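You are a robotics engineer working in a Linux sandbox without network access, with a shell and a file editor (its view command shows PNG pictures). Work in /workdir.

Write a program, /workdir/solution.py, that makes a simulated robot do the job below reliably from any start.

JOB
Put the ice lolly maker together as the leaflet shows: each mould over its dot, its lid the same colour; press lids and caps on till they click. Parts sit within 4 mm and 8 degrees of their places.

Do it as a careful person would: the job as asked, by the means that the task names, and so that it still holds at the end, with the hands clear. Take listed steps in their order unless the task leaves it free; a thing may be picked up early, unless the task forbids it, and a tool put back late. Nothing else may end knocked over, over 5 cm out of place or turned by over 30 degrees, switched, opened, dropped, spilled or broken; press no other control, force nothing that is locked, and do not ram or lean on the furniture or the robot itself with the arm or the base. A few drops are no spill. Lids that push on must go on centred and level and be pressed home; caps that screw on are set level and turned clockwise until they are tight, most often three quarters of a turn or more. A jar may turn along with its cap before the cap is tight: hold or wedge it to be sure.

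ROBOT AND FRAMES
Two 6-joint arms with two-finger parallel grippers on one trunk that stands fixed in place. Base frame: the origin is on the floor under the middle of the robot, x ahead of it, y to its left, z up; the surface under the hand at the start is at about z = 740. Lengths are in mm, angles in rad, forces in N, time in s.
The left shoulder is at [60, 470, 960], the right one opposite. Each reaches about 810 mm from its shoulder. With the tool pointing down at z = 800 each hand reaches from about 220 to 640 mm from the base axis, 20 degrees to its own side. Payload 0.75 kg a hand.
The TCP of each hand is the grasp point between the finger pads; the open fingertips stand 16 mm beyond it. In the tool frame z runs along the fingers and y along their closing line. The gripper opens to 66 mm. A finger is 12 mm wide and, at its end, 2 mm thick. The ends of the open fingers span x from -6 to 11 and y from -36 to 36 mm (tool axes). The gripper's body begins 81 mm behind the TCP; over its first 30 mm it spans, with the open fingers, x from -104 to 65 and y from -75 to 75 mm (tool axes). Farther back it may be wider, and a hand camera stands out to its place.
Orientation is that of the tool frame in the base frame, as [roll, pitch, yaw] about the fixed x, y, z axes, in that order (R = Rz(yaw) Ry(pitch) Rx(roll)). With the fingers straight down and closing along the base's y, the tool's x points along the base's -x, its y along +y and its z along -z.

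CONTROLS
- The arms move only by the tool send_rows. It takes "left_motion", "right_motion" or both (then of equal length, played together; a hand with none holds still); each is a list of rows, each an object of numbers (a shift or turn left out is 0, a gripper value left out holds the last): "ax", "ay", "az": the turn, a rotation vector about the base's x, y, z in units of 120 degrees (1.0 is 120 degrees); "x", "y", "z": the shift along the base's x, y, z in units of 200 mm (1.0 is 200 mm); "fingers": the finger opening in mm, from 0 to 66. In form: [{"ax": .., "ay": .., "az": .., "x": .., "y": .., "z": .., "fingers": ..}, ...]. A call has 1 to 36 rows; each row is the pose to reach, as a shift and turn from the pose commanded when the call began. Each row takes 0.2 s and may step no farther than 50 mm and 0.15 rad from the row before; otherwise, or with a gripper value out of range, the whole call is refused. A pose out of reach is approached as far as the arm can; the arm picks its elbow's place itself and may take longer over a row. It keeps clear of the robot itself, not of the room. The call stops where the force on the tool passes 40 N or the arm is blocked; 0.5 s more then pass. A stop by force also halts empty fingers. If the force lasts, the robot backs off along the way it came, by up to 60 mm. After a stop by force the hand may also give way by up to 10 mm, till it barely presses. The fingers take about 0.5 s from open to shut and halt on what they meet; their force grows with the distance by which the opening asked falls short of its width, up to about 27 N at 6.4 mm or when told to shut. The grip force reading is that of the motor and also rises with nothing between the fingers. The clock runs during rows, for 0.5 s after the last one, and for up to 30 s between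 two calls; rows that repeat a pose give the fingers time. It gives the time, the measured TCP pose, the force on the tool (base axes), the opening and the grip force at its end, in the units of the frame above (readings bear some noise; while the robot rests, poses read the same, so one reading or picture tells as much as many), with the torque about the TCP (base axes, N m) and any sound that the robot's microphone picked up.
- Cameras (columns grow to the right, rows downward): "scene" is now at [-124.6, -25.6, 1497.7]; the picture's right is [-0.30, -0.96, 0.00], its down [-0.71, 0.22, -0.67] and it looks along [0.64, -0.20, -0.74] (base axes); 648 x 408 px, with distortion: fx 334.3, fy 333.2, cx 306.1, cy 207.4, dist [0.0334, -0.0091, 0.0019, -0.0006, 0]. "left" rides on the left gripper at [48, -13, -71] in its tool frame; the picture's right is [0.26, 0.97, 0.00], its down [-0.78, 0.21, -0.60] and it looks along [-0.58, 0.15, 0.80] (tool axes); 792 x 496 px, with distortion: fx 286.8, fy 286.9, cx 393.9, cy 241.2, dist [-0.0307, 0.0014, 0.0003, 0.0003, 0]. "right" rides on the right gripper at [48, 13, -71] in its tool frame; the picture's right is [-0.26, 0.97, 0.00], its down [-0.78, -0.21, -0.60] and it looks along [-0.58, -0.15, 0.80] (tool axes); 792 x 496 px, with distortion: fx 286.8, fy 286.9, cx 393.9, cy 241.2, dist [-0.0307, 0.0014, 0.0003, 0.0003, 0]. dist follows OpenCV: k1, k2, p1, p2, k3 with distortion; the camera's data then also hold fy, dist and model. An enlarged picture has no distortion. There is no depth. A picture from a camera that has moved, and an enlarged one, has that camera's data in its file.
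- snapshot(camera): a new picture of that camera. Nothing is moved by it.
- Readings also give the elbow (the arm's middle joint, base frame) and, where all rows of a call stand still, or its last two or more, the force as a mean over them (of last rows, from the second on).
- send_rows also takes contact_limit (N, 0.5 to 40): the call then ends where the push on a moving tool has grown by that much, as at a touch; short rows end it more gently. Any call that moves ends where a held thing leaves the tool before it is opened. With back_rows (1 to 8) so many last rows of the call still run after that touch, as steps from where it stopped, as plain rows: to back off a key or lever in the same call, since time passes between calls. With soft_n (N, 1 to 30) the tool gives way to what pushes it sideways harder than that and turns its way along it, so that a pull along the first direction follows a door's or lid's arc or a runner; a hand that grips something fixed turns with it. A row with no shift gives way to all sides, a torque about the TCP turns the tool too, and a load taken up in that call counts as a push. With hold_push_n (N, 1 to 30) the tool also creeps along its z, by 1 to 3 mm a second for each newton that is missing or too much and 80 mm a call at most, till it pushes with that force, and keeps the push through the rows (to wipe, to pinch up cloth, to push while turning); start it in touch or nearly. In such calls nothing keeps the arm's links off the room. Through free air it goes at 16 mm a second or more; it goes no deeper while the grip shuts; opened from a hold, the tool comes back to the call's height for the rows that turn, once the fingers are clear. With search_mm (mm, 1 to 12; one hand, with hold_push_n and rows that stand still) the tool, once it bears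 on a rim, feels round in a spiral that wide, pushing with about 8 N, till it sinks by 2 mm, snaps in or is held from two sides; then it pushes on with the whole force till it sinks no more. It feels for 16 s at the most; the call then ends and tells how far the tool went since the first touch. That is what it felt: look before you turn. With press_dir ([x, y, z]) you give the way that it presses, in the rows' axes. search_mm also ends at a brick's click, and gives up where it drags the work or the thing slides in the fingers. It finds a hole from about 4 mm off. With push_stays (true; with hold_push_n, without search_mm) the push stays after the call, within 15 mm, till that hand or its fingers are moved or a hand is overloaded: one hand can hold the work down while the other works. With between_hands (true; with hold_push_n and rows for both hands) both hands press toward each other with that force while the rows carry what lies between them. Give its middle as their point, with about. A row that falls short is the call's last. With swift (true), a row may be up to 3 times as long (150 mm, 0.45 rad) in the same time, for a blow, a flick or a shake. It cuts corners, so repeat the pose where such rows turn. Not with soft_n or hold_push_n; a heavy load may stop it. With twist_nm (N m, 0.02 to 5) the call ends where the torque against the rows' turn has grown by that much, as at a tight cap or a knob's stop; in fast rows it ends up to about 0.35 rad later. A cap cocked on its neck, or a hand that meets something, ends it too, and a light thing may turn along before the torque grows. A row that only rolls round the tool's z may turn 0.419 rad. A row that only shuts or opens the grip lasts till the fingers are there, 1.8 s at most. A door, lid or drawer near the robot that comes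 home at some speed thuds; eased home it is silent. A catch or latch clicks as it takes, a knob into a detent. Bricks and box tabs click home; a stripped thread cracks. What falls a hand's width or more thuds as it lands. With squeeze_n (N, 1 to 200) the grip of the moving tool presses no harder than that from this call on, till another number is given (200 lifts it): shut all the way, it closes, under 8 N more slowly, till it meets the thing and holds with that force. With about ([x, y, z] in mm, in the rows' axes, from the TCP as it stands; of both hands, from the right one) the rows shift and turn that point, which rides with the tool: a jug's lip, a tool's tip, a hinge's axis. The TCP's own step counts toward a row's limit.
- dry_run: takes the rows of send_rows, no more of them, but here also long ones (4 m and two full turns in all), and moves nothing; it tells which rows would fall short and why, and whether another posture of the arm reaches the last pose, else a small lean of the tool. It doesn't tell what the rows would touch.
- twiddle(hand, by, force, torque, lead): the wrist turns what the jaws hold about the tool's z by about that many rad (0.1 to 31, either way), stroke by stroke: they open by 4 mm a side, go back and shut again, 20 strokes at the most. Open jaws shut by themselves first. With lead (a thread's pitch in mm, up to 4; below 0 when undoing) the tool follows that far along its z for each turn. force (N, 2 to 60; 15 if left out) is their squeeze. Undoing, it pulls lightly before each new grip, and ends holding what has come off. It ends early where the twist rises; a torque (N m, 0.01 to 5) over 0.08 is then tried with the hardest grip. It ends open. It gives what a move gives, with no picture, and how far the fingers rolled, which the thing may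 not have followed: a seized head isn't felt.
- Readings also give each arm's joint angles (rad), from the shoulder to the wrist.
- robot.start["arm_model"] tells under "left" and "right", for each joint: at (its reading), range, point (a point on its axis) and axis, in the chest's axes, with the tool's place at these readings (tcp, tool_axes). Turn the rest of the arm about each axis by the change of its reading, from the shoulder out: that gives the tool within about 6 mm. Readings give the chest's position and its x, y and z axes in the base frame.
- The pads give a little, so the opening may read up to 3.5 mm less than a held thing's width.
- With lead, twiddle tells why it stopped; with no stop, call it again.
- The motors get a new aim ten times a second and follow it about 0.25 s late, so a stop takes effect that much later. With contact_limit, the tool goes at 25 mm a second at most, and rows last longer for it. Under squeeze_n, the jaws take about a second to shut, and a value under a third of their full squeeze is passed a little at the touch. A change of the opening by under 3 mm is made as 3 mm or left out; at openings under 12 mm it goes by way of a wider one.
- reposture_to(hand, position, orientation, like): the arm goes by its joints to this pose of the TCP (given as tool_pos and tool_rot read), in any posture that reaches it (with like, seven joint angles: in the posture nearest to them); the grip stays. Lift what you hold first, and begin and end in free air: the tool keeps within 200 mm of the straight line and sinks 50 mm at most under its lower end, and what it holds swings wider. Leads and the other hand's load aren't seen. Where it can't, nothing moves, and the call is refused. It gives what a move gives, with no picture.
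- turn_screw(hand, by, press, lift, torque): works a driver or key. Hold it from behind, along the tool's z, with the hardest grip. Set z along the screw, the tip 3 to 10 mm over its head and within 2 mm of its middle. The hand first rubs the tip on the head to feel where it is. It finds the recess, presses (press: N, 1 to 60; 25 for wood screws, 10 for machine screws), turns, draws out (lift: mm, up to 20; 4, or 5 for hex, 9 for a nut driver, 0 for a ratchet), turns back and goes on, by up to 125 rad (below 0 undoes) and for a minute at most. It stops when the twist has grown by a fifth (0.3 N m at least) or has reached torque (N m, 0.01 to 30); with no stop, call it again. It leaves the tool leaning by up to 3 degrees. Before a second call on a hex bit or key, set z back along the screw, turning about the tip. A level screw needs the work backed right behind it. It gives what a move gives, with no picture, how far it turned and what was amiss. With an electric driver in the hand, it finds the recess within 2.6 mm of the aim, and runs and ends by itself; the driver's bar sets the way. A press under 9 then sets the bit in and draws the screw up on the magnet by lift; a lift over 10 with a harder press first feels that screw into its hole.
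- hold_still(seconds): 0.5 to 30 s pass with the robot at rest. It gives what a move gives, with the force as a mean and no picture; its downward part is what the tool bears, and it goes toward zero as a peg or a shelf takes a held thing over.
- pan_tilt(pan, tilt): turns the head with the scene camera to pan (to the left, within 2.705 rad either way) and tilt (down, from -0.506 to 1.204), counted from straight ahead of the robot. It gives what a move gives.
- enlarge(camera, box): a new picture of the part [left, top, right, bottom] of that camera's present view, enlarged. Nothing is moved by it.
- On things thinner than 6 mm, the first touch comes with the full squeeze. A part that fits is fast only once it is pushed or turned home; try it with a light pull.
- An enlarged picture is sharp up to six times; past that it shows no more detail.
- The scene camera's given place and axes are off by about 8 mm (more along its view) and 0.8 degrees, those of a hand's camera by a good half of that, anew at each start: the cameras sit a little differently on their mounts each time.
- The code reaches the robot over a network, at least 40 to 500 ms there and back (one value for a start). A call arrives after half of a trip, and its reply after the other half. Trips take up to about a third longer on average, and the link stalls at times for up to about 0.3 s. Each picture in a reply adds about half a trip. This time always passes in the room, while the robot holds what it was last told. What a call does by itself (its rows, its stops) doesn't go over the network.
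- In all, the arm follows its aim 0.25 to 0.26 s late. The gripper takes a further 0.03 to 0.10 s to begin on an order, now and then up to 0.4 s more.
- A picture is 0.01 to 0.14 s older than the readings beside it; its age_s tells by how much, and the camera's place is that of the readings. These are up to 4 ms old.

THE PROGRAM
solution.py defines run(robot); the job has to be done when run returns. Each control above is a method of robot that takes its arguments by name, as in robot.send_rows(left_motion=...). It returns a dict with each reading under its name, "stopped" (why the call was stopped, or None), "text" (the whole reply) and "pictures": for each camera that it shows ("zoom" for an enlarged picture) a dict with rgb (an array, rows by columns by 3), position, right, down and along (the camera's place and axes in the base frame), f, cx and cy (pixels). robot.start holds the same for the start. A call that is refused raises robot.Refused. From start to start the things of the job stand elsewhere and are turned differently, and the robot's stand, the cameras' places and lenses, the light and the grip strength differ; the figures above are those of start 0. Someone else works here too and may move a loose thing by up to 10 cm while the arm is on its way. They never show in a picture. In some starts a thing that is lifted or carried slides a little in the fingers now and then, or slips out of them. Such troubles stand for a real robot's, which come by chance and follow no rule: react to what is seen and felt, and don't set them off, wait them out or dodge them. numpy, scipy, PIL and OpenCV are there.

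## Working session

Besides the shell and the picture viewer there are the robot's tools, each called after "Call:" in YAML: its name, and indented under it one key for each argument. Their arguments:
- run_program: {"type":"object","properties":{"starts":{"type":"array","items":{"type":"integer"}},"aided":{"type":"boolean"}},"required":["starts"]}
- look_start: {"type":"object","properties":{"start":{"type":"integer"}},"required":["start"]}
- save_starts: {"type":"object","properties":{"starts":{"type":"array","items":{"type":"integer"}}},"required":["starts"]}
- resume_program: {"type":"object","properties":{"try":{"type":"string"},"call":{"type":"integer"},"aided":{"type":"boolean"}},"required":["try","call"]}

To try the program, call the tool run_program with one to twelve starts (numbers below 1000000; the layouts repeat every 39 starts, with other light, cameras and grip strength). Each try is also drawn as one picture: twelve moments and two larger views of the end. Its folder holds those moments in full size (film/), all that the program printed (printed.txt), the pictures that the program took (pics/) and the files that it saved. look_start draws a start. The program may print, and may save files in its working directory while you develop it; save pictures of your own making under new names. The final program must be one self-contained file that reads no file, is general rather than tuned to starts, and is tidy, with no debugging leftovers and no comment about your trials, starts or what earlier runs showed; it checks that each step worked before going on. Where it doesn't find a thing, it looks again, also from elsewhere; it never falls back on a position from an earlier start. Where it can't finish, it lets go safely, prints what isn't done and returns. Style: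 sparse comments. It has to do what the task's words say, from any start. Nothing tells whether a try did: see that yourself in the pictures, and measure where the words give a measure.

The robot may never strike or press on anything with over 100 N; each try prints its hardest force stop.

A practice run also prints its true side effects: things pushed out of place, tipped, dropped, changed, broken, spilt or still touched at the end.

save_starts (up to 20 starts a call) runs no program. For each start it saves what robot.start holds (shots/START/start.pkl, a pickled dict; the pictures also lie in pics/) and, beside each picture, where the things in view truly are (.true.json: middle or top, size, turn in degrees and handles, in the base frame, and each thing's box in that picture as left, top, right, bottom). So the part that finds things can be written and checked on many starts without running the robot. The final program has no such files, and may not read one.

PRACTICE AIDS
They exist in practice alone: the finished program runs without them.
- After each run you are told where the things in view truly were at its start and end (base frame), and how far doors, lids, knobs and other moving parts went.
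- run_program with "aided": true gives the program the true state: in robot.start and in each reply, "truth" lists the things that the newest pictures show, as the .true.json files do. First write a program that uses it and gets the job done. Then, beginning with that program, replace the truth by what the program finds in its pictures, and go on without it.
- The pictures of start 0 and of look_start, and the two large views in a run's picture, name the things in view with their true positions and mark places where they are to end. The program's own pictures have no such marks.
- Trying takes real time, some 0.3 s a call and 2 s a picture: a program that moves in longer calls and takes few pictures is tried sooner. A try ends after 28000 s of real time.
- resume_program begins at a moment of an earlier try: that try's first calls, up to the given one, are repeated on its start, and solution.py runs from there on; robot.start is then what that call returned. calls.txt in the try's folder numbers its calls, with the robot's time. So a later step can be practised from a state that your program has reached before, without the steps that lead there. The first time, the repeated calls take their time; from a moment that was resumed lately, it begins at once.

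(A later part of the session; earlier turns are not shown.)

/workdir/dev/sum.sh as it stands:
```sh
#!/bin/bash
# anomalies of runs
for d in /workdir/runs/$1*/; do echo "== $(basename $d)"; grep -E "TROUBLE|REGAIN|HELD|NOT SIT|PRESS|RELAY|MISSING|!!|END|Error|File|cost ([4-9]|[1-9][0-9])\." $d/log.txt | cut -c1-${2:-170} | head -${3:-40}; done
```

```bash
cd /workdir && dev/sum.sh 013; sed -n '/cap at/,/mould at/p' runs/013_start1/log.txt | grep -v look | cut -c1-150 | head -50
```

```text
== 013_start1
  [130] !! None None ["right hand out of reach, approached as far as the arm can: row 1 (row 1: the arm would meet the robot's body; short by 17.0 mm and 0.0 rad)"]
  [131] !! None None ["right hand out of reach, approached as far as the arm can: row 1 (row 1: the arm would meet the robot's body; short by 20.0 mm and 0.017 rad)"]
  [132] !! None None ["right hand out of reach, approached as far as the arm can: row 1 (row 1: the arm would meet the robot's body; short by 19.0 mm and 0.017 rad)"]
  [133] !! None None ["right hand out of reach, approached as far as the arm can: row 1 (row 1: the arm would meet the robot's body; short by 19.0 mm and 0.017 rad)"]
  [134] !! None None ["right hand out of reach, approached as far as the arm can: row 1 (row 1: the arm would meet the robot's body; short by 20.0 mm and 0.017 rad)"]
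[134] TROUBLE the fingers don't get round the cap
  [145] !! None None ["right hand out of reach, approached as far as the arm can: row 14 (row 14: the arm would meet the robot's body; short by 5.0 mm and 0.0 rad)"]
  [147] !! None None ["right hand out of reach, approached as far as the arm can: row 1 (row 1: the arm would meet the robot's body; short by 18.0 mm and 0.017 rad)"]
  [148] !! None None ["right hand out of reach, approached as far as the arm can: row 1 (row 1: the arm would meet the robot's body; short by 18.0 mm and 0.017 rad)"]
  [149] !! None None ["right hand out of reach, approached as far as the arm can: row 1 (row 1: the arm would meet the robot's body; short by 16.0 mm and 0.0 rad)"]
  [150] !! None None ["right hand out of reach, approached as far as the arm can: row 1 (row 1: the arm would meet the robot's body; short by 16.0 mm and 0.017 rad)"]
  [151] !! None None ["right hand out of reach, approached as far as the arm can: row 1 (row 1: the arm would meet the robot's body; short by 16.0 mm and 0.017 rad)"]
  [152] !! None None ["right hand out of reach, approached as far as the arm can: row 1 (row 1: the arm would meet the robot's body; short by 16.0 mm and 0.017 rad)"]
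  [153] !! None None ["right hand out of reach, approached as far as the arm can: row 1 (row 1: the arm would meet the robot's body; short by 16.0 mm and 0.017 rad)"]
[153] TROUBLE the fingers don't get round the cap
[161] cap at [255. 141.] -> plate [115.   0.] right cost 4.0 az80 tilt24 cpu 0.3 real 255
  [166] !! None None ["right hand out of reach, approached as far as the arm can: row 1 (row 1: the arm would meet the robot's body; short by 18.0 mm and 0.0 rad)"]
  [167] !! None None ["right hand out of reach, approached as far as the arm can: row 1 (row 1: the arm would meet the robot's body; short by 21.0 mm and 0.0 rad)"]
  [168] !! None None ["right hand out of reach, approached as far as the arm can: row 1 (row 1: the arm would meet the robot's body; short by 20.0 mm and 0.0 rad)"]
  [169] !! None None ["right hand out of reach, approached as far as the arm can: row 1 (row 1: the arm would meet the robot's body; short by 21.0 mm and 0.0 rad)"]
  [170] !! None None ["right hand out of reach, approached as far as the arm can: row 1 (row 1: the arm would meet the robot's body; short by 20.0 mm and 0.0 rad)"]
[170] TROUBLE the fingers don't get round the cap
[207] cap at [515. 202.] -> RELAY [290. 160.] left cost 8.7 az-120 tilt15 cpu 1.0 real 319
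[231] cap at [289. 160.] -> plate [115.   0.] left cost 5.8 az8 tilt42 cpu 0.9 real 352
  [288] HELD blue mould True [0.72 0.29] d4.5 1.9deg lean 1.6
  [304] HELD green mould True [0.87] d2.5 1.0deg lean 1.6
  [321] HELD green mould True [0.65 0.3 ] d4.7 2.8deg lean 1.0
  [551] HELD stick True [0.82] d4.8 2.0deg lean 1.6
  [554] HELD stick True [0.74 0.84] d3.0 1.4deg lean 0.8
  [586] HELD stick True [0.68 0.57] d1.0 0.9deg lean 1.5
[638] END real 1037 cpu 76
== 013_start2
  [34] HELD post True [0.94 1.  ] d2.5 1.7deg lean 1.4
[51] post at [ 523. -241.] -> base [-115.    0.] right cost 4.4 az-33 tilt42 cpu 0.2 real 106
  [62] HELD post True [0.95 0.94] d2.5 4.2deg lean 5.8
  [79] HELD post True [0.95] d2.1 3.9deg lean 3.8
[82] plate at [603. -14.] -> base [0. 0.] left cost 8.4 az-84 tilt31 cpu 0.9 real 147
  [95] HELD plate True [0.93] d12.5 6.8deg lean 6.5
  [196] HELD blue mould True [0.86] d3.7 2.5deg lean 2.7
[229] green mould at [582. 302.] -> plate [24.  0.] left cost 4.8 az-90 tilt30 cpu 2.0 real 352
  [254] HELD green mould True [0.82] d4.0 3.0deg lean 3.6
[257] yellow mould at [428. 328.] -> plate [-24.   0.] left cost 5.1 az30 tilt21 cpu 1.0 real 393
  [432] HELD stick True [0.89] d2.9 1.0deg lean 0.2
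  [479] HELD stick True [0.72 0.44] d8.6 4.4deg lean 3.8
  [482] HELD stick True [0.91 0.87] d8.2 5.2deg lean 5.5
  [512] HELD stick True [0.69 0.6 ] d3.0 2.8deg lean 3.2
  [515] HELD stick True [0.68 0.82] d3.1 2.3deg lean 2.8
[536] END real 828 cpu 70
== 013_start3
  [109] HELD plate True [0.88 0.92] d3.3 3.7deg lean 4.0
[201] blue mould at [543. 188.] -> RELAY [290.   0.] left cost 2.6 az-30 tilt9 cpu 2.7 real 344
[250] green mould at [684. 198.] -> RELAY [330.   0.] left cost 4.8 az-20 tilt33 cpu 1.6 real 423
[303] yellow mould at [688.  67.] -> RELAY [290.   0.] left cost 8.8 az-30 tilt48 cpu 0.9 real 512
[586] END real 1014 cpu 75
== 013_start4
  [46] HELD post False [0.92 0.31] d0.0 0.0deg lean 0.9
  [222] HELD green mould True [0.75 0.35] d1.1 0.7deg lean 1.1
  [411] HELD stick True [0.73 0.62] d2.0 1.2deg lean 2.5
  [513] HELD stick True [0.82] d3.3 2.0deg lean 1.8
  [516] HELD stick True [0.84 0.7 ] d3.0 2.2deg lean 1.9
[534] END real 848 cpu 68
[124] cap at [255. 140.] -> plate [115.   0.] right cost 2.5 az80 tilt24 cpu 0.3 real 214
  [129] settle 1 [-0.8  1.6  3.5] 1.3deg
  [130] !! None None ["right hand out of reach, approached as far as the arm can: row 1 (row 1: the arm would meet the robot's body; short by 17.0 mm 
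  [131] !! None None ["right hand out of reach, approached as far as the arm can: row 1 (row 1: the arm would meet the robot's body; short by 20.0 mm 
  [132] !! None None ["right hand out of reach, approached as far as the arm can: row 1 (row 1: the arm would meet the robot's body; short by 19.0 mm 
  [133] !! None None ["right hand out of reach, approached as far as the arm can: row 1 (row 1: the arm would meet the robot's body; short by 19.0 mm 
  [134] !! None None ["right hand out of reach, approached as far as the arm can: row 1 (row 1: the arm would meet the robot's body; short by 20.0 mm 
  [134] settle 5 [-0.4  2.1 17.6] 1.4deg
[134] TROUBLE the fingers don't get round the cap
[142] cap at [255. 140.] -> plate [115.   0.] right cost 2.9 az40 tilt27 cpu 0.3 real 233
  [145] !! None None ["right hand out of reach, approached as far as the arm can: row 14 (row 14: the arm would meet the robot's body; short by 5.0 mm
  [147] !! None None ["right hand out of reach, approached as far as the arm can: row 1 (row 1: the arm would meet the robot's body; short by 18.0 mm 
  [148] !! None None ["right hand out of reach, approached as far as the arm can: row 1 (row 1: the arm would meet the robot's body; short by 18.0 mm 
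  [148] settle 2 [ 0.8 -2.8 15.5] 0.2deg
  [149] !! None None ["right hand out of reach, approached as far as the arm can: row 1 (row 1: the arm would meet the robot's body; short by 16.0 mm 
  [150] !! None None ["right hand out of reach, approached as far as the arm can: row 1 (row 1: the arm would meet the robot's body; short by 16.0 mm 
  [151] !! None None ["right hand out of reach, approached as far as the arm can: row 1 (row 1: the arm would meet the robot's body; short by 16.0 mm 
  [152] !! None None ["right hand out of reach, approached as far as the arm can: row 1 (row 1: the arm would meet the robot's body; short by 16.0 mm 
  [153] !! None None ["right hand out of reach, approached as far as the arm can: row 1 (row 1: the arm would meet the robot's body; short by 16.0 mm 
  [153] settle 5 [ 0.9 -3.3 31.6] 0.2deg
[153] TROUBLE the fingers don't get round the cap
[161] cap at [255. 141.] -> plate [115.   0.] right cost 4.0 az80 tilt24 cpu 0.3 real 255
  [165] settle 0 [ 0.6 -0.7  3.4] 0.4deg
  [166] !! None None ["right hand out of reach, approached as far as the arm can: row 1 (row 1: the arm would meet the robot's body; short by 18.0 mm 
  [167] !! None None ["right hand out of reach, approached as far as the arm can: row 1 (row 1: the arm would meet the robot's body; short by 21.0 mm 
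  [168] !! None None ["right hand out of reach, approached as far as the arm can: row 1 (row 1: the arm would meet the robot's body; short by 20.0 mm 
  [169] !! None None ["right hand out of reach, approached as far as the arm can: row 1 (row 1: the arm would meet the robot's body; short by 21.0 mm 
  [170] !! None None ["right hand out of reach, approached as far as the arm can: row 1 (row 1: the arm would meet the robot's body; short by 20.0 mm 
  [170] settle 5 [-0.3 -0.2 18.2] 0.4deg
[170] TROUBLE the fingers don't get round the cap
[178] cap at [255. 141.] -> plate [-115.    0.] left cost 0.2 az-110 tilt6 cpu 0.6 real 276
  [184] settle 2 [ 1.6 -0.1  3.9] 0.6deg
  [185] settle 1 [0.3 0.  0.3] 0.5deg
  [195] settle 3 [-0.3  0.1 -1.2] 0.3deg
  [203] sink p0:10.9(1,1)F2 p4:2.0(-1,1)F0 p0:1.8(0,0)F2 p4:0.3(1,-0)F6 p4:0.2(1,-0)F5 p8:-0.3(1,0)F10 p12:-0.4(1,0)F14 p16:-1.3(0,0)F19*
  [204] release az-50 tilt6 opening 20.6 span 20.6
[207] cap at [515. 202.] -> RELAY [290. 160.] left cost 8.7 az-120 tilt15 cpu 1.0 real 319
  [213] settle 2 [2.  1.  6.9] 0.3deg
  [214] settle 1 [ 0.9 -0.3  1.8] 0.4deg
  [224] settle 3 [-0.1 -0.1  0.4] 0.2deg
  [226] sink p0:1.2(0,1)F6 p0:-1.3(1,1)F7
  [228] release az-120 tilt16 opening 20.7 span 20.7
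[231] cap at [289. 160.] -> plate [115.   0.] left cost 5.8 az8 tilt42 cpu 0.9 real 352
  [236] settle 0 [-0.6  0.6  6. ] 0.4deg
  [238] settle 2 [-0.7  0.4 -1.5] 0.5deg
  [247] settle 2 [-0.6  0.8 -1.3] 0.4deg
  [254] sink p0:12.0(0,-1)F4 p4:0.6(-2,3)F3 p0:2.0(-0,-1)F3 p4:-0.4(0,-1)F6 p8:-0.4(0,-0)F12 p12:-0.5(-0,1)F15 p16:-1.5(-1,2)F17*
  [255] release az-61 tilt42 opening 20.6 span 20.7
[258] blue mould at [428. 203.] -> plate [72.  0.] left cost 2.9 az-130 tilt39 cpu 0.1 real 395
```

```bash
cd /workdir && ls && wc -l src/*.py && cat dev/build.sh dev/sum.sh dev/ed.py && cat src/a_shapes.py
```

```text
dev
pics
runs
shots
solution.py
src
start0
v
  461 src/a_shapes.py
  359 src/b_world.py
  184 src/c_rig.py
  100 src/d_plan.py
  490 src/e_job.py
 1594 total
#!/bin/bash
# usage: build.sh letters tail...
cd /workdir; L=$1; shift
for f in src/[$L]_*.py "$@"; do cat $f; echo; echo; done | sed -e :a -e '/^\n*$/{$d;N;ba' -e '}' > solution.py
python3 -c "import ast;ast.parse(open('solution.py').read())"
#!/bin/bash
# anomalies of runs
for d in /workdir/runs/$1*/; do echo "== $(basename $d)"; grep -E "TROUBLE|REGAIN|HELD|NOT SIT|PRESS|RELAY|MISSING|!!|END|Error|File|cost ([4-9]|[1-9][0-9])\." $d/log.txt | cut -c1-${2:-170} | head -${3:-40}; done
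def sub(f,a,b):
    f='/workdir/'+(f if '/' in f else {'a':'src/a_shapes.py','b':'src/b_world.py','c':'src/c_rig.py','d':'src/d_plan.py','e':'src/e_job.py'}[f])
    s=open(f).read();assert s.count(a)==1,(f,s.count(a),a);open(f,'w').write(s.replace(a,b))
def cut(f,a,b,new):
    f='/workdir/'+(f if '/' in f else {'a':'src/a_shapes.py','b':'src/b_world.py','c':'src/c_rig.py','d':'src/d_plan.py','e':'src/e_job.py'}[f])
    s=open(f).read();assert s.count(a)==1,(f,s.count(a),a);i=s.index(a);j=s.index(b,i+1) if b else len(s);open(f,'w').write(s[:i]+new+s[j:])
"""Assembles the ice lolly maker: posts, plate, caps, moulds, lids, sticks.

Every picture is fitted with outline models of the parts. One Kalman filter holds the poses of
the parts together with the errors of both arms and all three cameras.
"""
import contextlib
import itertools
from collections import namedtuple

import cv2
import numpy as np
from scipy.linalg import block_diag
from scipy.spatial import ConvexHull
from scipy.spatial.transform import Rotation

UP = np.array([0.0, 0.0, 1.0])
EYE = np.eye(3)
DEG = np.pi / 180
TABLE = 740.0
COLOURS = ("red", "yellow", "green", "blue")
HUE = {"red": 356, "yellow": 44, "green": 122, "blue": 220, "teal": 179, "wood": 35}
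DOT_X = {"red": -72.0, "yellow": -24.0, "green": 24.0, "blue": 72.0}
SOCKET_X = (-115.0, 115.0)
PADS = np.array([2.5, 0, 12])


class Trouble(Exception):
    """A step didn't work."""


# ---------------------------------------------------------------- geometry

def rot(v):
    return Rotation.from_rotvec(v).as_matrix()


def rotvec(R):
    return Rotation.from_matrix(R).as_rotvec()


def norm(v):
    return float(np.linalg.norm(v))


def unit(v):
    return v / np.maximum(np.linalg.norm(v, axis=-1, keepdims=True), 1e-9)


def pose(p=(0, 0, 0), R=EYE):
    T = np.eye(4)
    T[:3, :3], T[:3, 3] = R, p
    return T


def inverse(T):
    return pose(-T[:3, :3].T @ T[:3, 3], T[:3, :3].T)


def apply(T, X):
    return np.asarray(X, float) @ T[:3, :3].T + T[:3, 3]


def nudge(T, d):
    """T shifted by d[:3] and turned about its origin by d[3:], both in the parent's axes."""
    return pose(T[:3, 3] + d[:3], rot(d[3:]) @ T[:3, :3])


def twists(origin, axes):
    """Twists about the world's origin for shifts along the axes and turns about them."""
    return np.block([[axes, np.cross(origin, axes.T).T], [np.zeros((3, 3)), axes]])


def lean(T):
    return float(np.arccos(np.clip(T[2, 2], -1, 1)))


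def heading(T):
    return float(np.arctan2(T[1, 0], T[0, 0]))


# ---------------------------------------------------------------- shapes

def circle(r, step):
    n = int(np.clip(2 * np.pi * r / step, 12, 72))
    a = (np.arange(n) + 0.5) * 2 * np.pi / n
    return np.c_[np.cos(a), np.sin(a), 0 * a]


def edge_set(X, N, tone, T=None):
    """Edge points with outward normals, tangents and the tone that lies inside them."""
    return X, N, np.cross(UP, N) if T is None else T, np.full(len(X), tone, "U6")


class Lathe:
    """A solid of revolution. Marks are rings (r, h, side) that get darker toward that side.

    From farther than `clear` only its marks stand out.
    """

    def __init__(self, outline, colour, marks=(), x=0.0, clear=np.inf):
        self.r, self.h = np.array(outline, float).T
        self.h = self.h + 1e-3 * np.arange(len(self.h))
        self.colour, self.marks, self.clear = colour, marks, clear
        self.at = np.array([x, 0.0, 0.0])

    def edges(self, eye, step):
        eye = eye - self.at
        out, near = [], norm(eye) < self.clear
        r, h = np.r_[0, self.r, 0], np.r_[self.h[0], self.h, self.h[-1]]
        faces = unit(np.c_[np.diff(h), -np.diff(r)])
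        for k in range(1, len(r) - 1 if near else 1):
            a, b = faces[k - 1], faces[k]
            if a[0] * b[1] - a[1] * b[0] > 0.01:
                N = circle(r[k], step)
                X = N * r[k] + UP * h[k]
                side, rise = ((eye - X) * N).sum(1), eye[2] - h[k]
                under, over = a[0] * side + a[1] * rise > 0, b[0] * side + b[1] * rise > 0
                rim = under | over if self.colour == "grey" and a @ b < 0.78 else under != over
                out.append(edge_set(X[rim], N[rim], self.colour))
            if b[0] > 0.3 and h[k + 1] - h[k] > 1.5:
                c = (b[0] * r[k] - b[1] * (eye[2] - h[k])) / (b[0] * max(norm(eye[:2]), 1e-3))
                n = int(np.clip((h[k + 1] - h[k]) / step / 1.5, 1, 24))
                t = ((np.arange(n) + 0.5) / n)[:, None]
                for turn in (-1, 1) if abs(c) < 1 else ():
                    w = np.arctan2(eye[1], eye[0]) + turn * np.arccos(c)
                    N = np.array([np.cos(w), np.sin(w), 0])
                    A, B = N * r[k] + UP * h[k], N * r[k + 1] + UP * h[k + 1]
                    out.append(edge_set(A + t * (B - A), N + 0 * t, self.colour, unit(B - A) + 0 * t))
        for radius, height, side in self.marks:
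            if eye[2] - height > 0.7 * norm(eye[:2]) if side < 0 else not near:
                N = circle(radius, step)
                out.append(edge_set(N * radius + UP * height, N * side, "light"))
        return [(X + self.at, N, T, tone) for X, N, T, tone in out]

    def distance(self, X):
        """Roughly how far these points lie outside."""
        r, h = np.hypot(X[..., 0] - self.at[0], X[..., 1]), X[..., 2]
        tops = [np.hypot(np.maximum(r - a, 0), np.maximum(h - b, 0)) for a, b in zip(self.r, self.h)]
        return np.min(tops, axis=0)

    def crossings(self, O, D):
        """Ray parameters at which O + t D is tested, and whether it lies inside there."""
        O = O - self.at
        nearest = -(O[:, :2] * D[:, :2]).sum(1) / np.maximum((D[:, :2] ** 2).sum(1), 1e-9)
        t = np.c_[(self.h - O[:, 2:]) / np.where(D[:, 2:] == 0, 1e-9, D[:, 2:]), nearest,
                  1 - 2.5 / np.linalg.norm(D, axis=1)]
        P = O[:, None] + t[..., None] * D[:, None]
        r = np.c_[np.tile(self.r, (len(O), 1)), np.interp(P[:, -2:, 2], self.h, self.r, 0, 0)]
        return t, np.hypot(P[..., 0], P[..., 1]) < r


class Slab:
    """A rounded plate with holes (x, r, r of the chamfer) along its middle line."""

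    def __init__(self, a, b, corner, low, high, colour, holes=()):
        self.a, self.b, self.corner, self.low, self.high = a, b, corner, low, high
        self.colour, self.holes = colour, holes

    def edges(self, eye, step):
        half = np.array([self.a, self.b, 0]) - [self.corner, self.corner, 0]
        N = circle(self.corner, step)
        X, N = [N * self.corner + np.sign(N) * half], [N]
        for axis, side in itertools.product((0, 1), (-1, 1)):
            t = np.linspace(-1, 1, int(np.clip(2 * half[axis] / step, 4, 50)))[:, None]
            X.append(t * half * EYE[axis] + side * EYE[1 - axis] * (half + self.corner))
            N.append(side * EYE[1 - axis] + 0 * t)
        X, N = np.concatenate(X), np.concatenate(N)
        facing = (((eye - X) * N).sum(1) > 0) == (eye[2] > self.high)
        X[:, 2] = self.high if self.colour == "white" else np.where(facing, self.low, self.high)
        out = [edge_set(X, N, self.colour)]
        for x, r, wide in self.holes:
            N = circle(r, step)
            X = N * r + [x, 0, self.high - (wide - r)]
            side = -((eye - X) * N).sum(1)
            X[side > 0, 2] = self.low
            over = -side > eye[2] - self.high
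            X[over] += (N[over] + UP) * (wide - r)
            out.append(edge_set(X, -N, self.colour))
        return out

    def distance(self, X):
        beyond = np.maximum(np.abs(X[..., :2]) - [self.a - self.corner, self.b - self.corner], 0)
        return np.hypot(np.maximum(np.linalg.norm(beyond, axis=-1) - self.corner, 0), np.maximum(X[..., 2] - self.high, 0))

    def crossings(self, O, D):
        heights = np.linspace(self.low + 0.05, self.high - 0.05, 3)
        t = (heights - O[:, 2:]) / np.where(D[:, 2:] == 0, 1e-9, D[:, 2:])
        P = O[:, None] + t[..., None] * D[:, None]
        beyond = np.maximum(np.abs(P[..., :2]) - [self.a - self.corner, self.b - self.corner], 0)
        inside = np.linalg.norm(beyond, axis=2) < self.corner
        for x, r, wide in self.holes:
            inside &= np.hypot(P[..., 0] - x, P[..., 1]) > [r, r, wide]
        return t, inside


def solids_of(kind, colour):
    if kind == "base":
        dots = [Lathe([(17.9, 12.1), (17.9, 12.2)], c, x=x) for c, x in DOT_X.items()]
        sockets = [Lathe([(10.8, 12), (10.8, 27.8)], "white", [(6.2, 26.8, -1)], x, 0) for x in SOCKET_X]
        return [Slab(134.8, 44.7, 20.4, 0, 12, "white")] + dots + sockets
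    if kind == "plate":
        holes = [(x, 17.7, 18.5) for x in DOT_X.values()] + [(x, 5.5, 6.3) for x in SOCKET_X]
        return [Slab(132.7, 27.7, 16, 0.2, 7, "teal", holes)]
    if kind == "rack":
        return [Slab(61.7, 41.8, 6.4, 0, 25, "wood")]
    if kind == "post":
        return [Lathe([(4.8, 0), (5.8, 1), (5.8, 16), (8.85, 16), (8.85, 71.8), (4.85, 71.8), (4.85, 86.8),
                       (3.85, 87.8)], "teal")]
    if kind == "cap":
        return [Lathe([(11, 0), (11, 13.6), (8, 17)], "grey", [(8, 17, 1), (11, 13.6, 1)], clear=260)]
    if kind == "mould":
        return [Lathe([(13.2, 0), (17.05, 69.9), (20.3, 69.9), (20.3, 72.7), (16.75, 72.7), (16.75, 87.7)], colour,
                      [(14.9, 87.7, -1)])]
    if kind == "lid":
        return [Lathe([(20.9, 0), (20.9, 11.4), (8.7, 11.4), (8.7, 20)], colour, [(4.15, 18.6, -1)])]
    return [Lathe([(3, 0), (3.9, 2), (3.9, 62.3), (9, 62.3), (9, 64.5), (6.15, 64.5), (8, 93.8), (7, 98.8), (3.9, 102)],
                  "grey")]


class Body:
    """Something with a pose T in the frame of its parent: the room (None), a body or an arm."""

    def __init__(self, index, T=np.eye(4), parent=None):
        self.index, self.T, self.parent, self.known = index, T, parent, False


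class Part(Body):
    def __init__(self, index, kind, colour):
        super().__init__(index)
        self.kind, self.colour = kind, colour
        self.name = colour + " " + kind if colour in COLOURS else kind
        self.solids = solids_of(kind, colour)
        body = self.solids[0]
        self.flat = isinstance(body, Slab)
        self.radius = body.a if self.flat else body.r.max()
        self.height = body.high if self.flat else body.h[-1]
        self.rest = TABLE + {"plate": 14, "post": 9, "stick": 4}.get(kind, 0)
        self.seat = None

    def holders(self):
        """The parts that this one sits in, from the nearest down."""
        return [self.parent] + self.parent.holders() if isinstance(self.parent, Part) else []

    def distance(self, X):
        return np.min([solid.distance(X) for solid in self.solids], axis=0)

    def edges(self, eye, step):
        sets = [e for solid in self.solids for e in solid.edges(eye, step)]
        sets = sets or [edge_set(np.zeros((0, 3)), np.zeros((0, 3)), "light")]
        return [np.concatenate(column) for column in zip(*sets)]


class Fingers(Body):
    # Sections from the tip back: z, x from, x to, y from, y to (beyond the opening).
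    SECTIONS = np.array([[16, -3.5, 8.5, 0, 2], [-15, -13, 16, 2, 12], [-38, -23, 23, 4, 22],
                         [-50, -28, 32, 5, 26], [-62, -28, 30, 6, 26]], float)
    # Straight edges near a tip: from, to, outward normal.
    EDGES = np.array([[[-2.5, 0, 16], [7.5, 0, 16], [0, -1, 0.5]],
                      [[-2.74, 0.08, 15], [-16.33, 3.66, -25], [0, -1, 0]],
                      [[7.74, 2.15, 15], [12.84, 10.66, -8], [1, 0, 0]]])
    CORNERS = np.array([[x, y, z] for z, x0, x1, y0, y1 in SECTIONS for x in (x0, x1) for y in (y0, y1)])
    PLANES = ConvexHull(CORNERS).equations
    kind, height, radius = "fingers", 0.0, 40.0

    def edges(self, eye, step):
        sets = []
        for side, (a, b, n) in itertools.product((-1, 1), self.EDGES):
            flip = np.array([1, side, 1])
            t = np.linspace(0.08, 1, 12)[:, None]
            X = (a + t * (b - a) + [0, self.parent.opening / 2, 0]) * flip
            sets.append(edge_set(X, unit(n) * flip + 0 * t, "dark", unit(b - a) * flip + 0 * t))
        return [np.concatenate(column) for column in zip(*sets)]

    def hide(self, O, D):
        """Whether a finger lies between O and O + D."""
        hidden = np.zeros(len(D), bool)
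        for side in (-1, 1):
            flip = np.array([1, side, 1])
            height = (O * flip - [0, self.parent.opening / 2, 0]) @ self.PLANES[:, :3].T + self.PLANES[:, 3] - 0.6
            rate = (D * flip) @ self.PLANES[:, :3].T + 1e-9
            t = -height / rate
            hidden |= np.where(rate < 0, t, 0).max(1) < np.where(rate > 0, t, 1).min(1).clip(0, 1)
        return hidden


class Leaflet:
    """The board that leans back in about that direction to the side."""
    ACROSS, UPWARD = np.array([0, 212.0, 0]), 150 * np.array([np.sin(0.55), 0, np.cos(0.55)])

    def __init__(self, view, side):
        t = np.linspace(-0.9, 0.9, 12)[:, None]
        rims = [edge_set(self.UPWARD + sign * a + t * b, sign * unit(a) + 0 * t, "white", unit(b) + 0 * t)
                for a, b in itertools.permutations((self.ACROSS, self.UPWARD)) for sign in (-1, 1)]
        X, N, tangents, tones = map(np.concatenate, zip(*rims))
        grid, best = np.mgrid[-130:150:6, -300:300:6, 0:1].reshape(3, -1).T, -np.inf
        for yaw in np.arange(-20, 21, 2.5) * DEG:
            R = rot(UP * yaw)
            T = pose([650, side, TABLE], R)
            score = view.contrast(apply(T, X), view.normals(apply(T, X), N @ R.T, tangents @ R.T)[1], tones, grid, 2.5)
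            if score.max() > best:
                best, self.T = score.max(), pose(T[:3, 3] + grid[score.argmax()], R)

    def distance(self, X):
        X, slope = apply(inverse(self.T), X), unit(self.UPWARD)
        beyond = [X @ np.cross(slope, EYE[1]), np.abs(X[..., 1]) - norm(self.ACROSS), X @ slope - 2 * norm(self.UPWARD)]
        return np.max(beyond, axis=0)


# ---------------------------------------------------------------- pictures

def likeness(rgb, tone):
    """About 1 where the colours have that tone, about 0 elsewhere. Grey is white that may lie in shade."""
    rgb = rgb + 4
    if tone in ("white", "grey"):
        return 1.8 * np.log(rgb.min(-1) / 115)
    if tone == "light":
        return 1.8 * np.log(rgb.max(-1) / 115)
    if tone == "dark":
        return -0.6 * np.log(rgb.max(-1) / 70)
    total = rgb.sum(-1)
    a = (rgb[..., 0] - 0.5 * (rgb[..., 1] + rgb[..., 2])) / total
    b = 0.866 * (rgb[..., 1] - rgb[..., 2]) / total
    c, s = np.cos(HUE[tone] * DEG), np.sin(HUE[tone] * DEG)
    return np.sqrt(np.clip((a * c + b * s - np.abs(b * c - a * s) - 0.035) / 0.25, 0, 1))


def sample(image, uv, outside=0):
    flat = np.ascontiguousarray(uv, np.float32).reshape(-1, 2)
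    count = len(flat)
    grid = np.concatenate([flat, np.zeros((-count % 512 + 512, 2), np.float32)]).reshape(-1, 512, 2)
    values = cv2.remap(image, grid, None, cv2.INTER_LINEAR, borderValue=outside)
    return values.reshape(-1, *image.shape[2:])[:count].reshape(*uv.shape[:-1], *image.shape[2:])


def balanced(rgb):
    """The picture with its greys made neutral and of a standard brightness."""
    pixels = rgb[::4, ::4].reshape(-1, 3).astype(np.float32) + 1
    grey = np.ones(3, np.float32)
    for tolerance in (1.5, 1.2, 1.12):
        plain = pixels / grey
        chosen = (plain.max(1) < tolerance * plain.min(1)) & (pixels.max(1) > 55)
        if chosen.sum() < 200:
            break
        grey = np.median(pixels[chosen], axis=0)
    gain = 115 / grey if grey.max() > 1 else grey
    return cv2.GaussianBlur(rgb.astype(np.float32), (0, 0), 0.6) * gain


def camera_pose(picture):
    u, _, v = np.linalg.svd(np.c_[picture["right"], picture["down"], picture["along"]])
    return pose(picture["position"], u @ v)


class View:
    """A picture, with the body of the camera that took it."""

    def __init__(self, picture, camera):
        self.camera, self.T = camera, camera_pose(picture)
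        self.image = balanced(picture["rgb"])
        self.f = np.array([picture["f"], picture.get("fy", picture["f"])])
        self.centre = np.array([picture["cx"], picture["cy"]])
        self.dist = np.array(picture.get("dist", np.zeros(5)), float)
        dark = (self.image.max(2) < 42).astype(np.uint8)
        dark = cv2.morphologyEx(dark, cv2.MORPH_OPEN, np.ones((25, 25), np.uint8))
        self.free = 1 - dark.astype(np.float32) * (camera.parent is None)
        self.maps = {}

    @property
    def eye(self):
        return self.T[:3, 3]

    def depth(self, X):
        return (X - self.eye) @ self.T[:3, 2]

    def scale(self, X):
        """Millimetres to a pixel there."""
        return np.maximum(self.depth(X), 40) / self.f[0]

    def project(self, X):
        P = (X - self.eye) @ self.T[:3, :3]
        z = np.maximum(P[..., 2], 1.0)
        x, y = P[..., 0] / z, P[..., 1] / z
        k1, k2, p1, p2 = self.dist[:4]
        r2 = np.minimum(x * x + y * y, 5)
        g = 1 + k1 * r2 + k2 * r2 * r2
        u = x * g + p2 * r2 + 2 * np.clip(p1 * x * y + p2 * x * x, -0.02, 0.02)
        v = y * g + p1 * r2 + 2 * np.clip(p1 * y * y + p2 * x * y, -0.02, 0.02)
        return np.stack([u, v], -1) * self.f + self.centre

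    def hit(self, uv, height):
        """Where the rays through these pixels meet a level plane."""
        plain = ((np.asarray(uv, float) - self.centre) / self.f).reshape(-1, 1, 2)
        plain = cv2.undistortPoints(plain, EYE, self.dist).reshape(-1, 2)
        D = np.c_[plain, np.ones(len(plain))] @ self.T[:3, :3].T
        return self.eye + D * ((height - self.eye[2]) / np.minimum(D[:, 2], -1e-3))[:, None]

    def shows(self, X):
        uv = self.project(X)
        inside = ((uv > 4) & (uv < np.array(self.free.shape[::-1]) - 5)).all(-1)
        return inside & (sample(self.free, uv) > 0.99) & (self.depth(X) > 20)

    def map(self, tone):
        if tone not in self.maps:
            self.maps[tone] = likeness(self.image, tone).astype(np.float32)
        return self.maps[tone]

    def normals(self, X, N, T):
        uv = self.project(X)
        t = unit(self.project(X + 0.05 * T) - uv)
        n = np.c_[-t[:, 1], t[:, 0]]
        return uv, n * np.where(((self.project(X + 0.05 * N) - uv) * n).sum(1) < 0, -1, 1)[:, None]

    def find_edges(self, uv, n, tones, spread):
        """How far along each normal the likeliest edge lies, and whether there is one."""
        reach = int(2.2 * spread) + 4
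        k = np.arange(-reach, reach + 0.1, 0.5)
        line = uv[:, None] + k[:, None] * n[:, None]
        colours = sum(sample(self.image, line + d * n[:, None, ::-1] * [1, -1]) for d in (-1, 0, 1)) / 3
        slope = np.pad(np.linalg.norm(colours[:, 2:] - colours[:, :-2], axis=2), ((0, 0), (1, 1)))
        like = np.zeros(slope.shape, np.float32)
        for tone in set(tones):
            like[tones == tone] = likeness(colours[tones == tone], tone)
        drop = np.pad(like[:, :-8] - like[:, 8:], ((0, 0), (4, 4)))
        drop[tones == "white"] = np.maximum(drop, -0.6 * drop)[tones == "white"]
        pale = np.roll(np.ptp(colours, axis=2) < 0.3 * colours.max(2) + 6, 5, 1)
        drop[tones == "grey"] = ((0.07 + np.abs(drop)) * pale)[tones == "grey"]
        peak = (slope >= np.roll(slope, 1, 1)) & (slope > np.roll(slope, -1, 1))
        peak &= (drop > 0.14) & (slope > 2.5) & (sample(self.free, line) > 0.5)
        score = peak * np.minimum(drop, 0.6) * np.sqrt(np.minimum(slope, 30)) * np.exp(-0.5 * (k / spread) ** 2)
        i, j = np.arange(len(uv)), score.argmax(1).clip(1, len(k) - 2)
        a, b, c = slope[i, j - 1], slope[i, j], slope[i, j + 1]
        return k[j] + np.clip(0.25 * (a - c) / np.minimum(a - 2 * b + c, -1e-6), -0.25, 0.25), score[i, j] > 0.02

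    def edge_distances(self):
        """For each of eight directions, how far off the nearest edge across it lies."""
        if "edges" not in self.maps:
            soft = np.log(cv2.GaussianBlur(self.image, (0, 0), 0.7) + 40) * 125
            dx, dy = (cv2.Sobel(soft, cv2.CV_32F, *order) for order in ((1, 0), (0, 1)))
            strongest = np.hypot(dx, dy).argmax(2)[..., None]
            dx, dy = (np.take_along_axis(d, strongest, 2)[..., 0] for d in (dx, dy))
            edges = cv2.Canny(dx.astype(np.int16), dy.astype(np.int16), 7, 12, L2gradient=True) > 0
            angle = np.arctan2(dy, dx)
            self.maps["edges"] = [cv2.distanceTransform(np.uint8(~edges | (np.abs(np.sin(angle - k * np.pi / 8)) > 0.36)),
                                                        cv2.DIST_L2, 3) for k in range(8)]
        return self.maps["edges"]

    def nearness(self, uv, n, blur):
        """How well each of several outlines with these normals lies on edges."""
        bins = np.round(np.arctan2(n[:, 1], n[:, 0]) * 8 / np.pi) % 8
        far = [sample(image, uv[:, bins == k], 9) for k, image in enumerate(self.edge_distances())]
        return np.mean(1 / (1 + (np.concatenate(far, 1) / blur) ** 2), 1)

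    def contrast(self, X, n, tones, shifts, gap):
        """Mean drop of likeness across the outline, for each of these shifts of it."""
        uv = self.project(X + shifts[:, None])
        drop = np.zeros(uv.shape[:2], np.float32)
        for tone in set(tones):
            m, image = tones == tone, self.map(tone)
            drop[:, m] = sample(image, uv[:, m] - gap * n[m]) - sample(image, uv[:, m] + gap * n[m])
        free = sample(self.free, uv) > 0.5
        return (np.clip(drop, -0.6, 0.6) * free).sum(1) / (0.6 * np.maximum(free.sum(1), 0.6 * len(X)))
```

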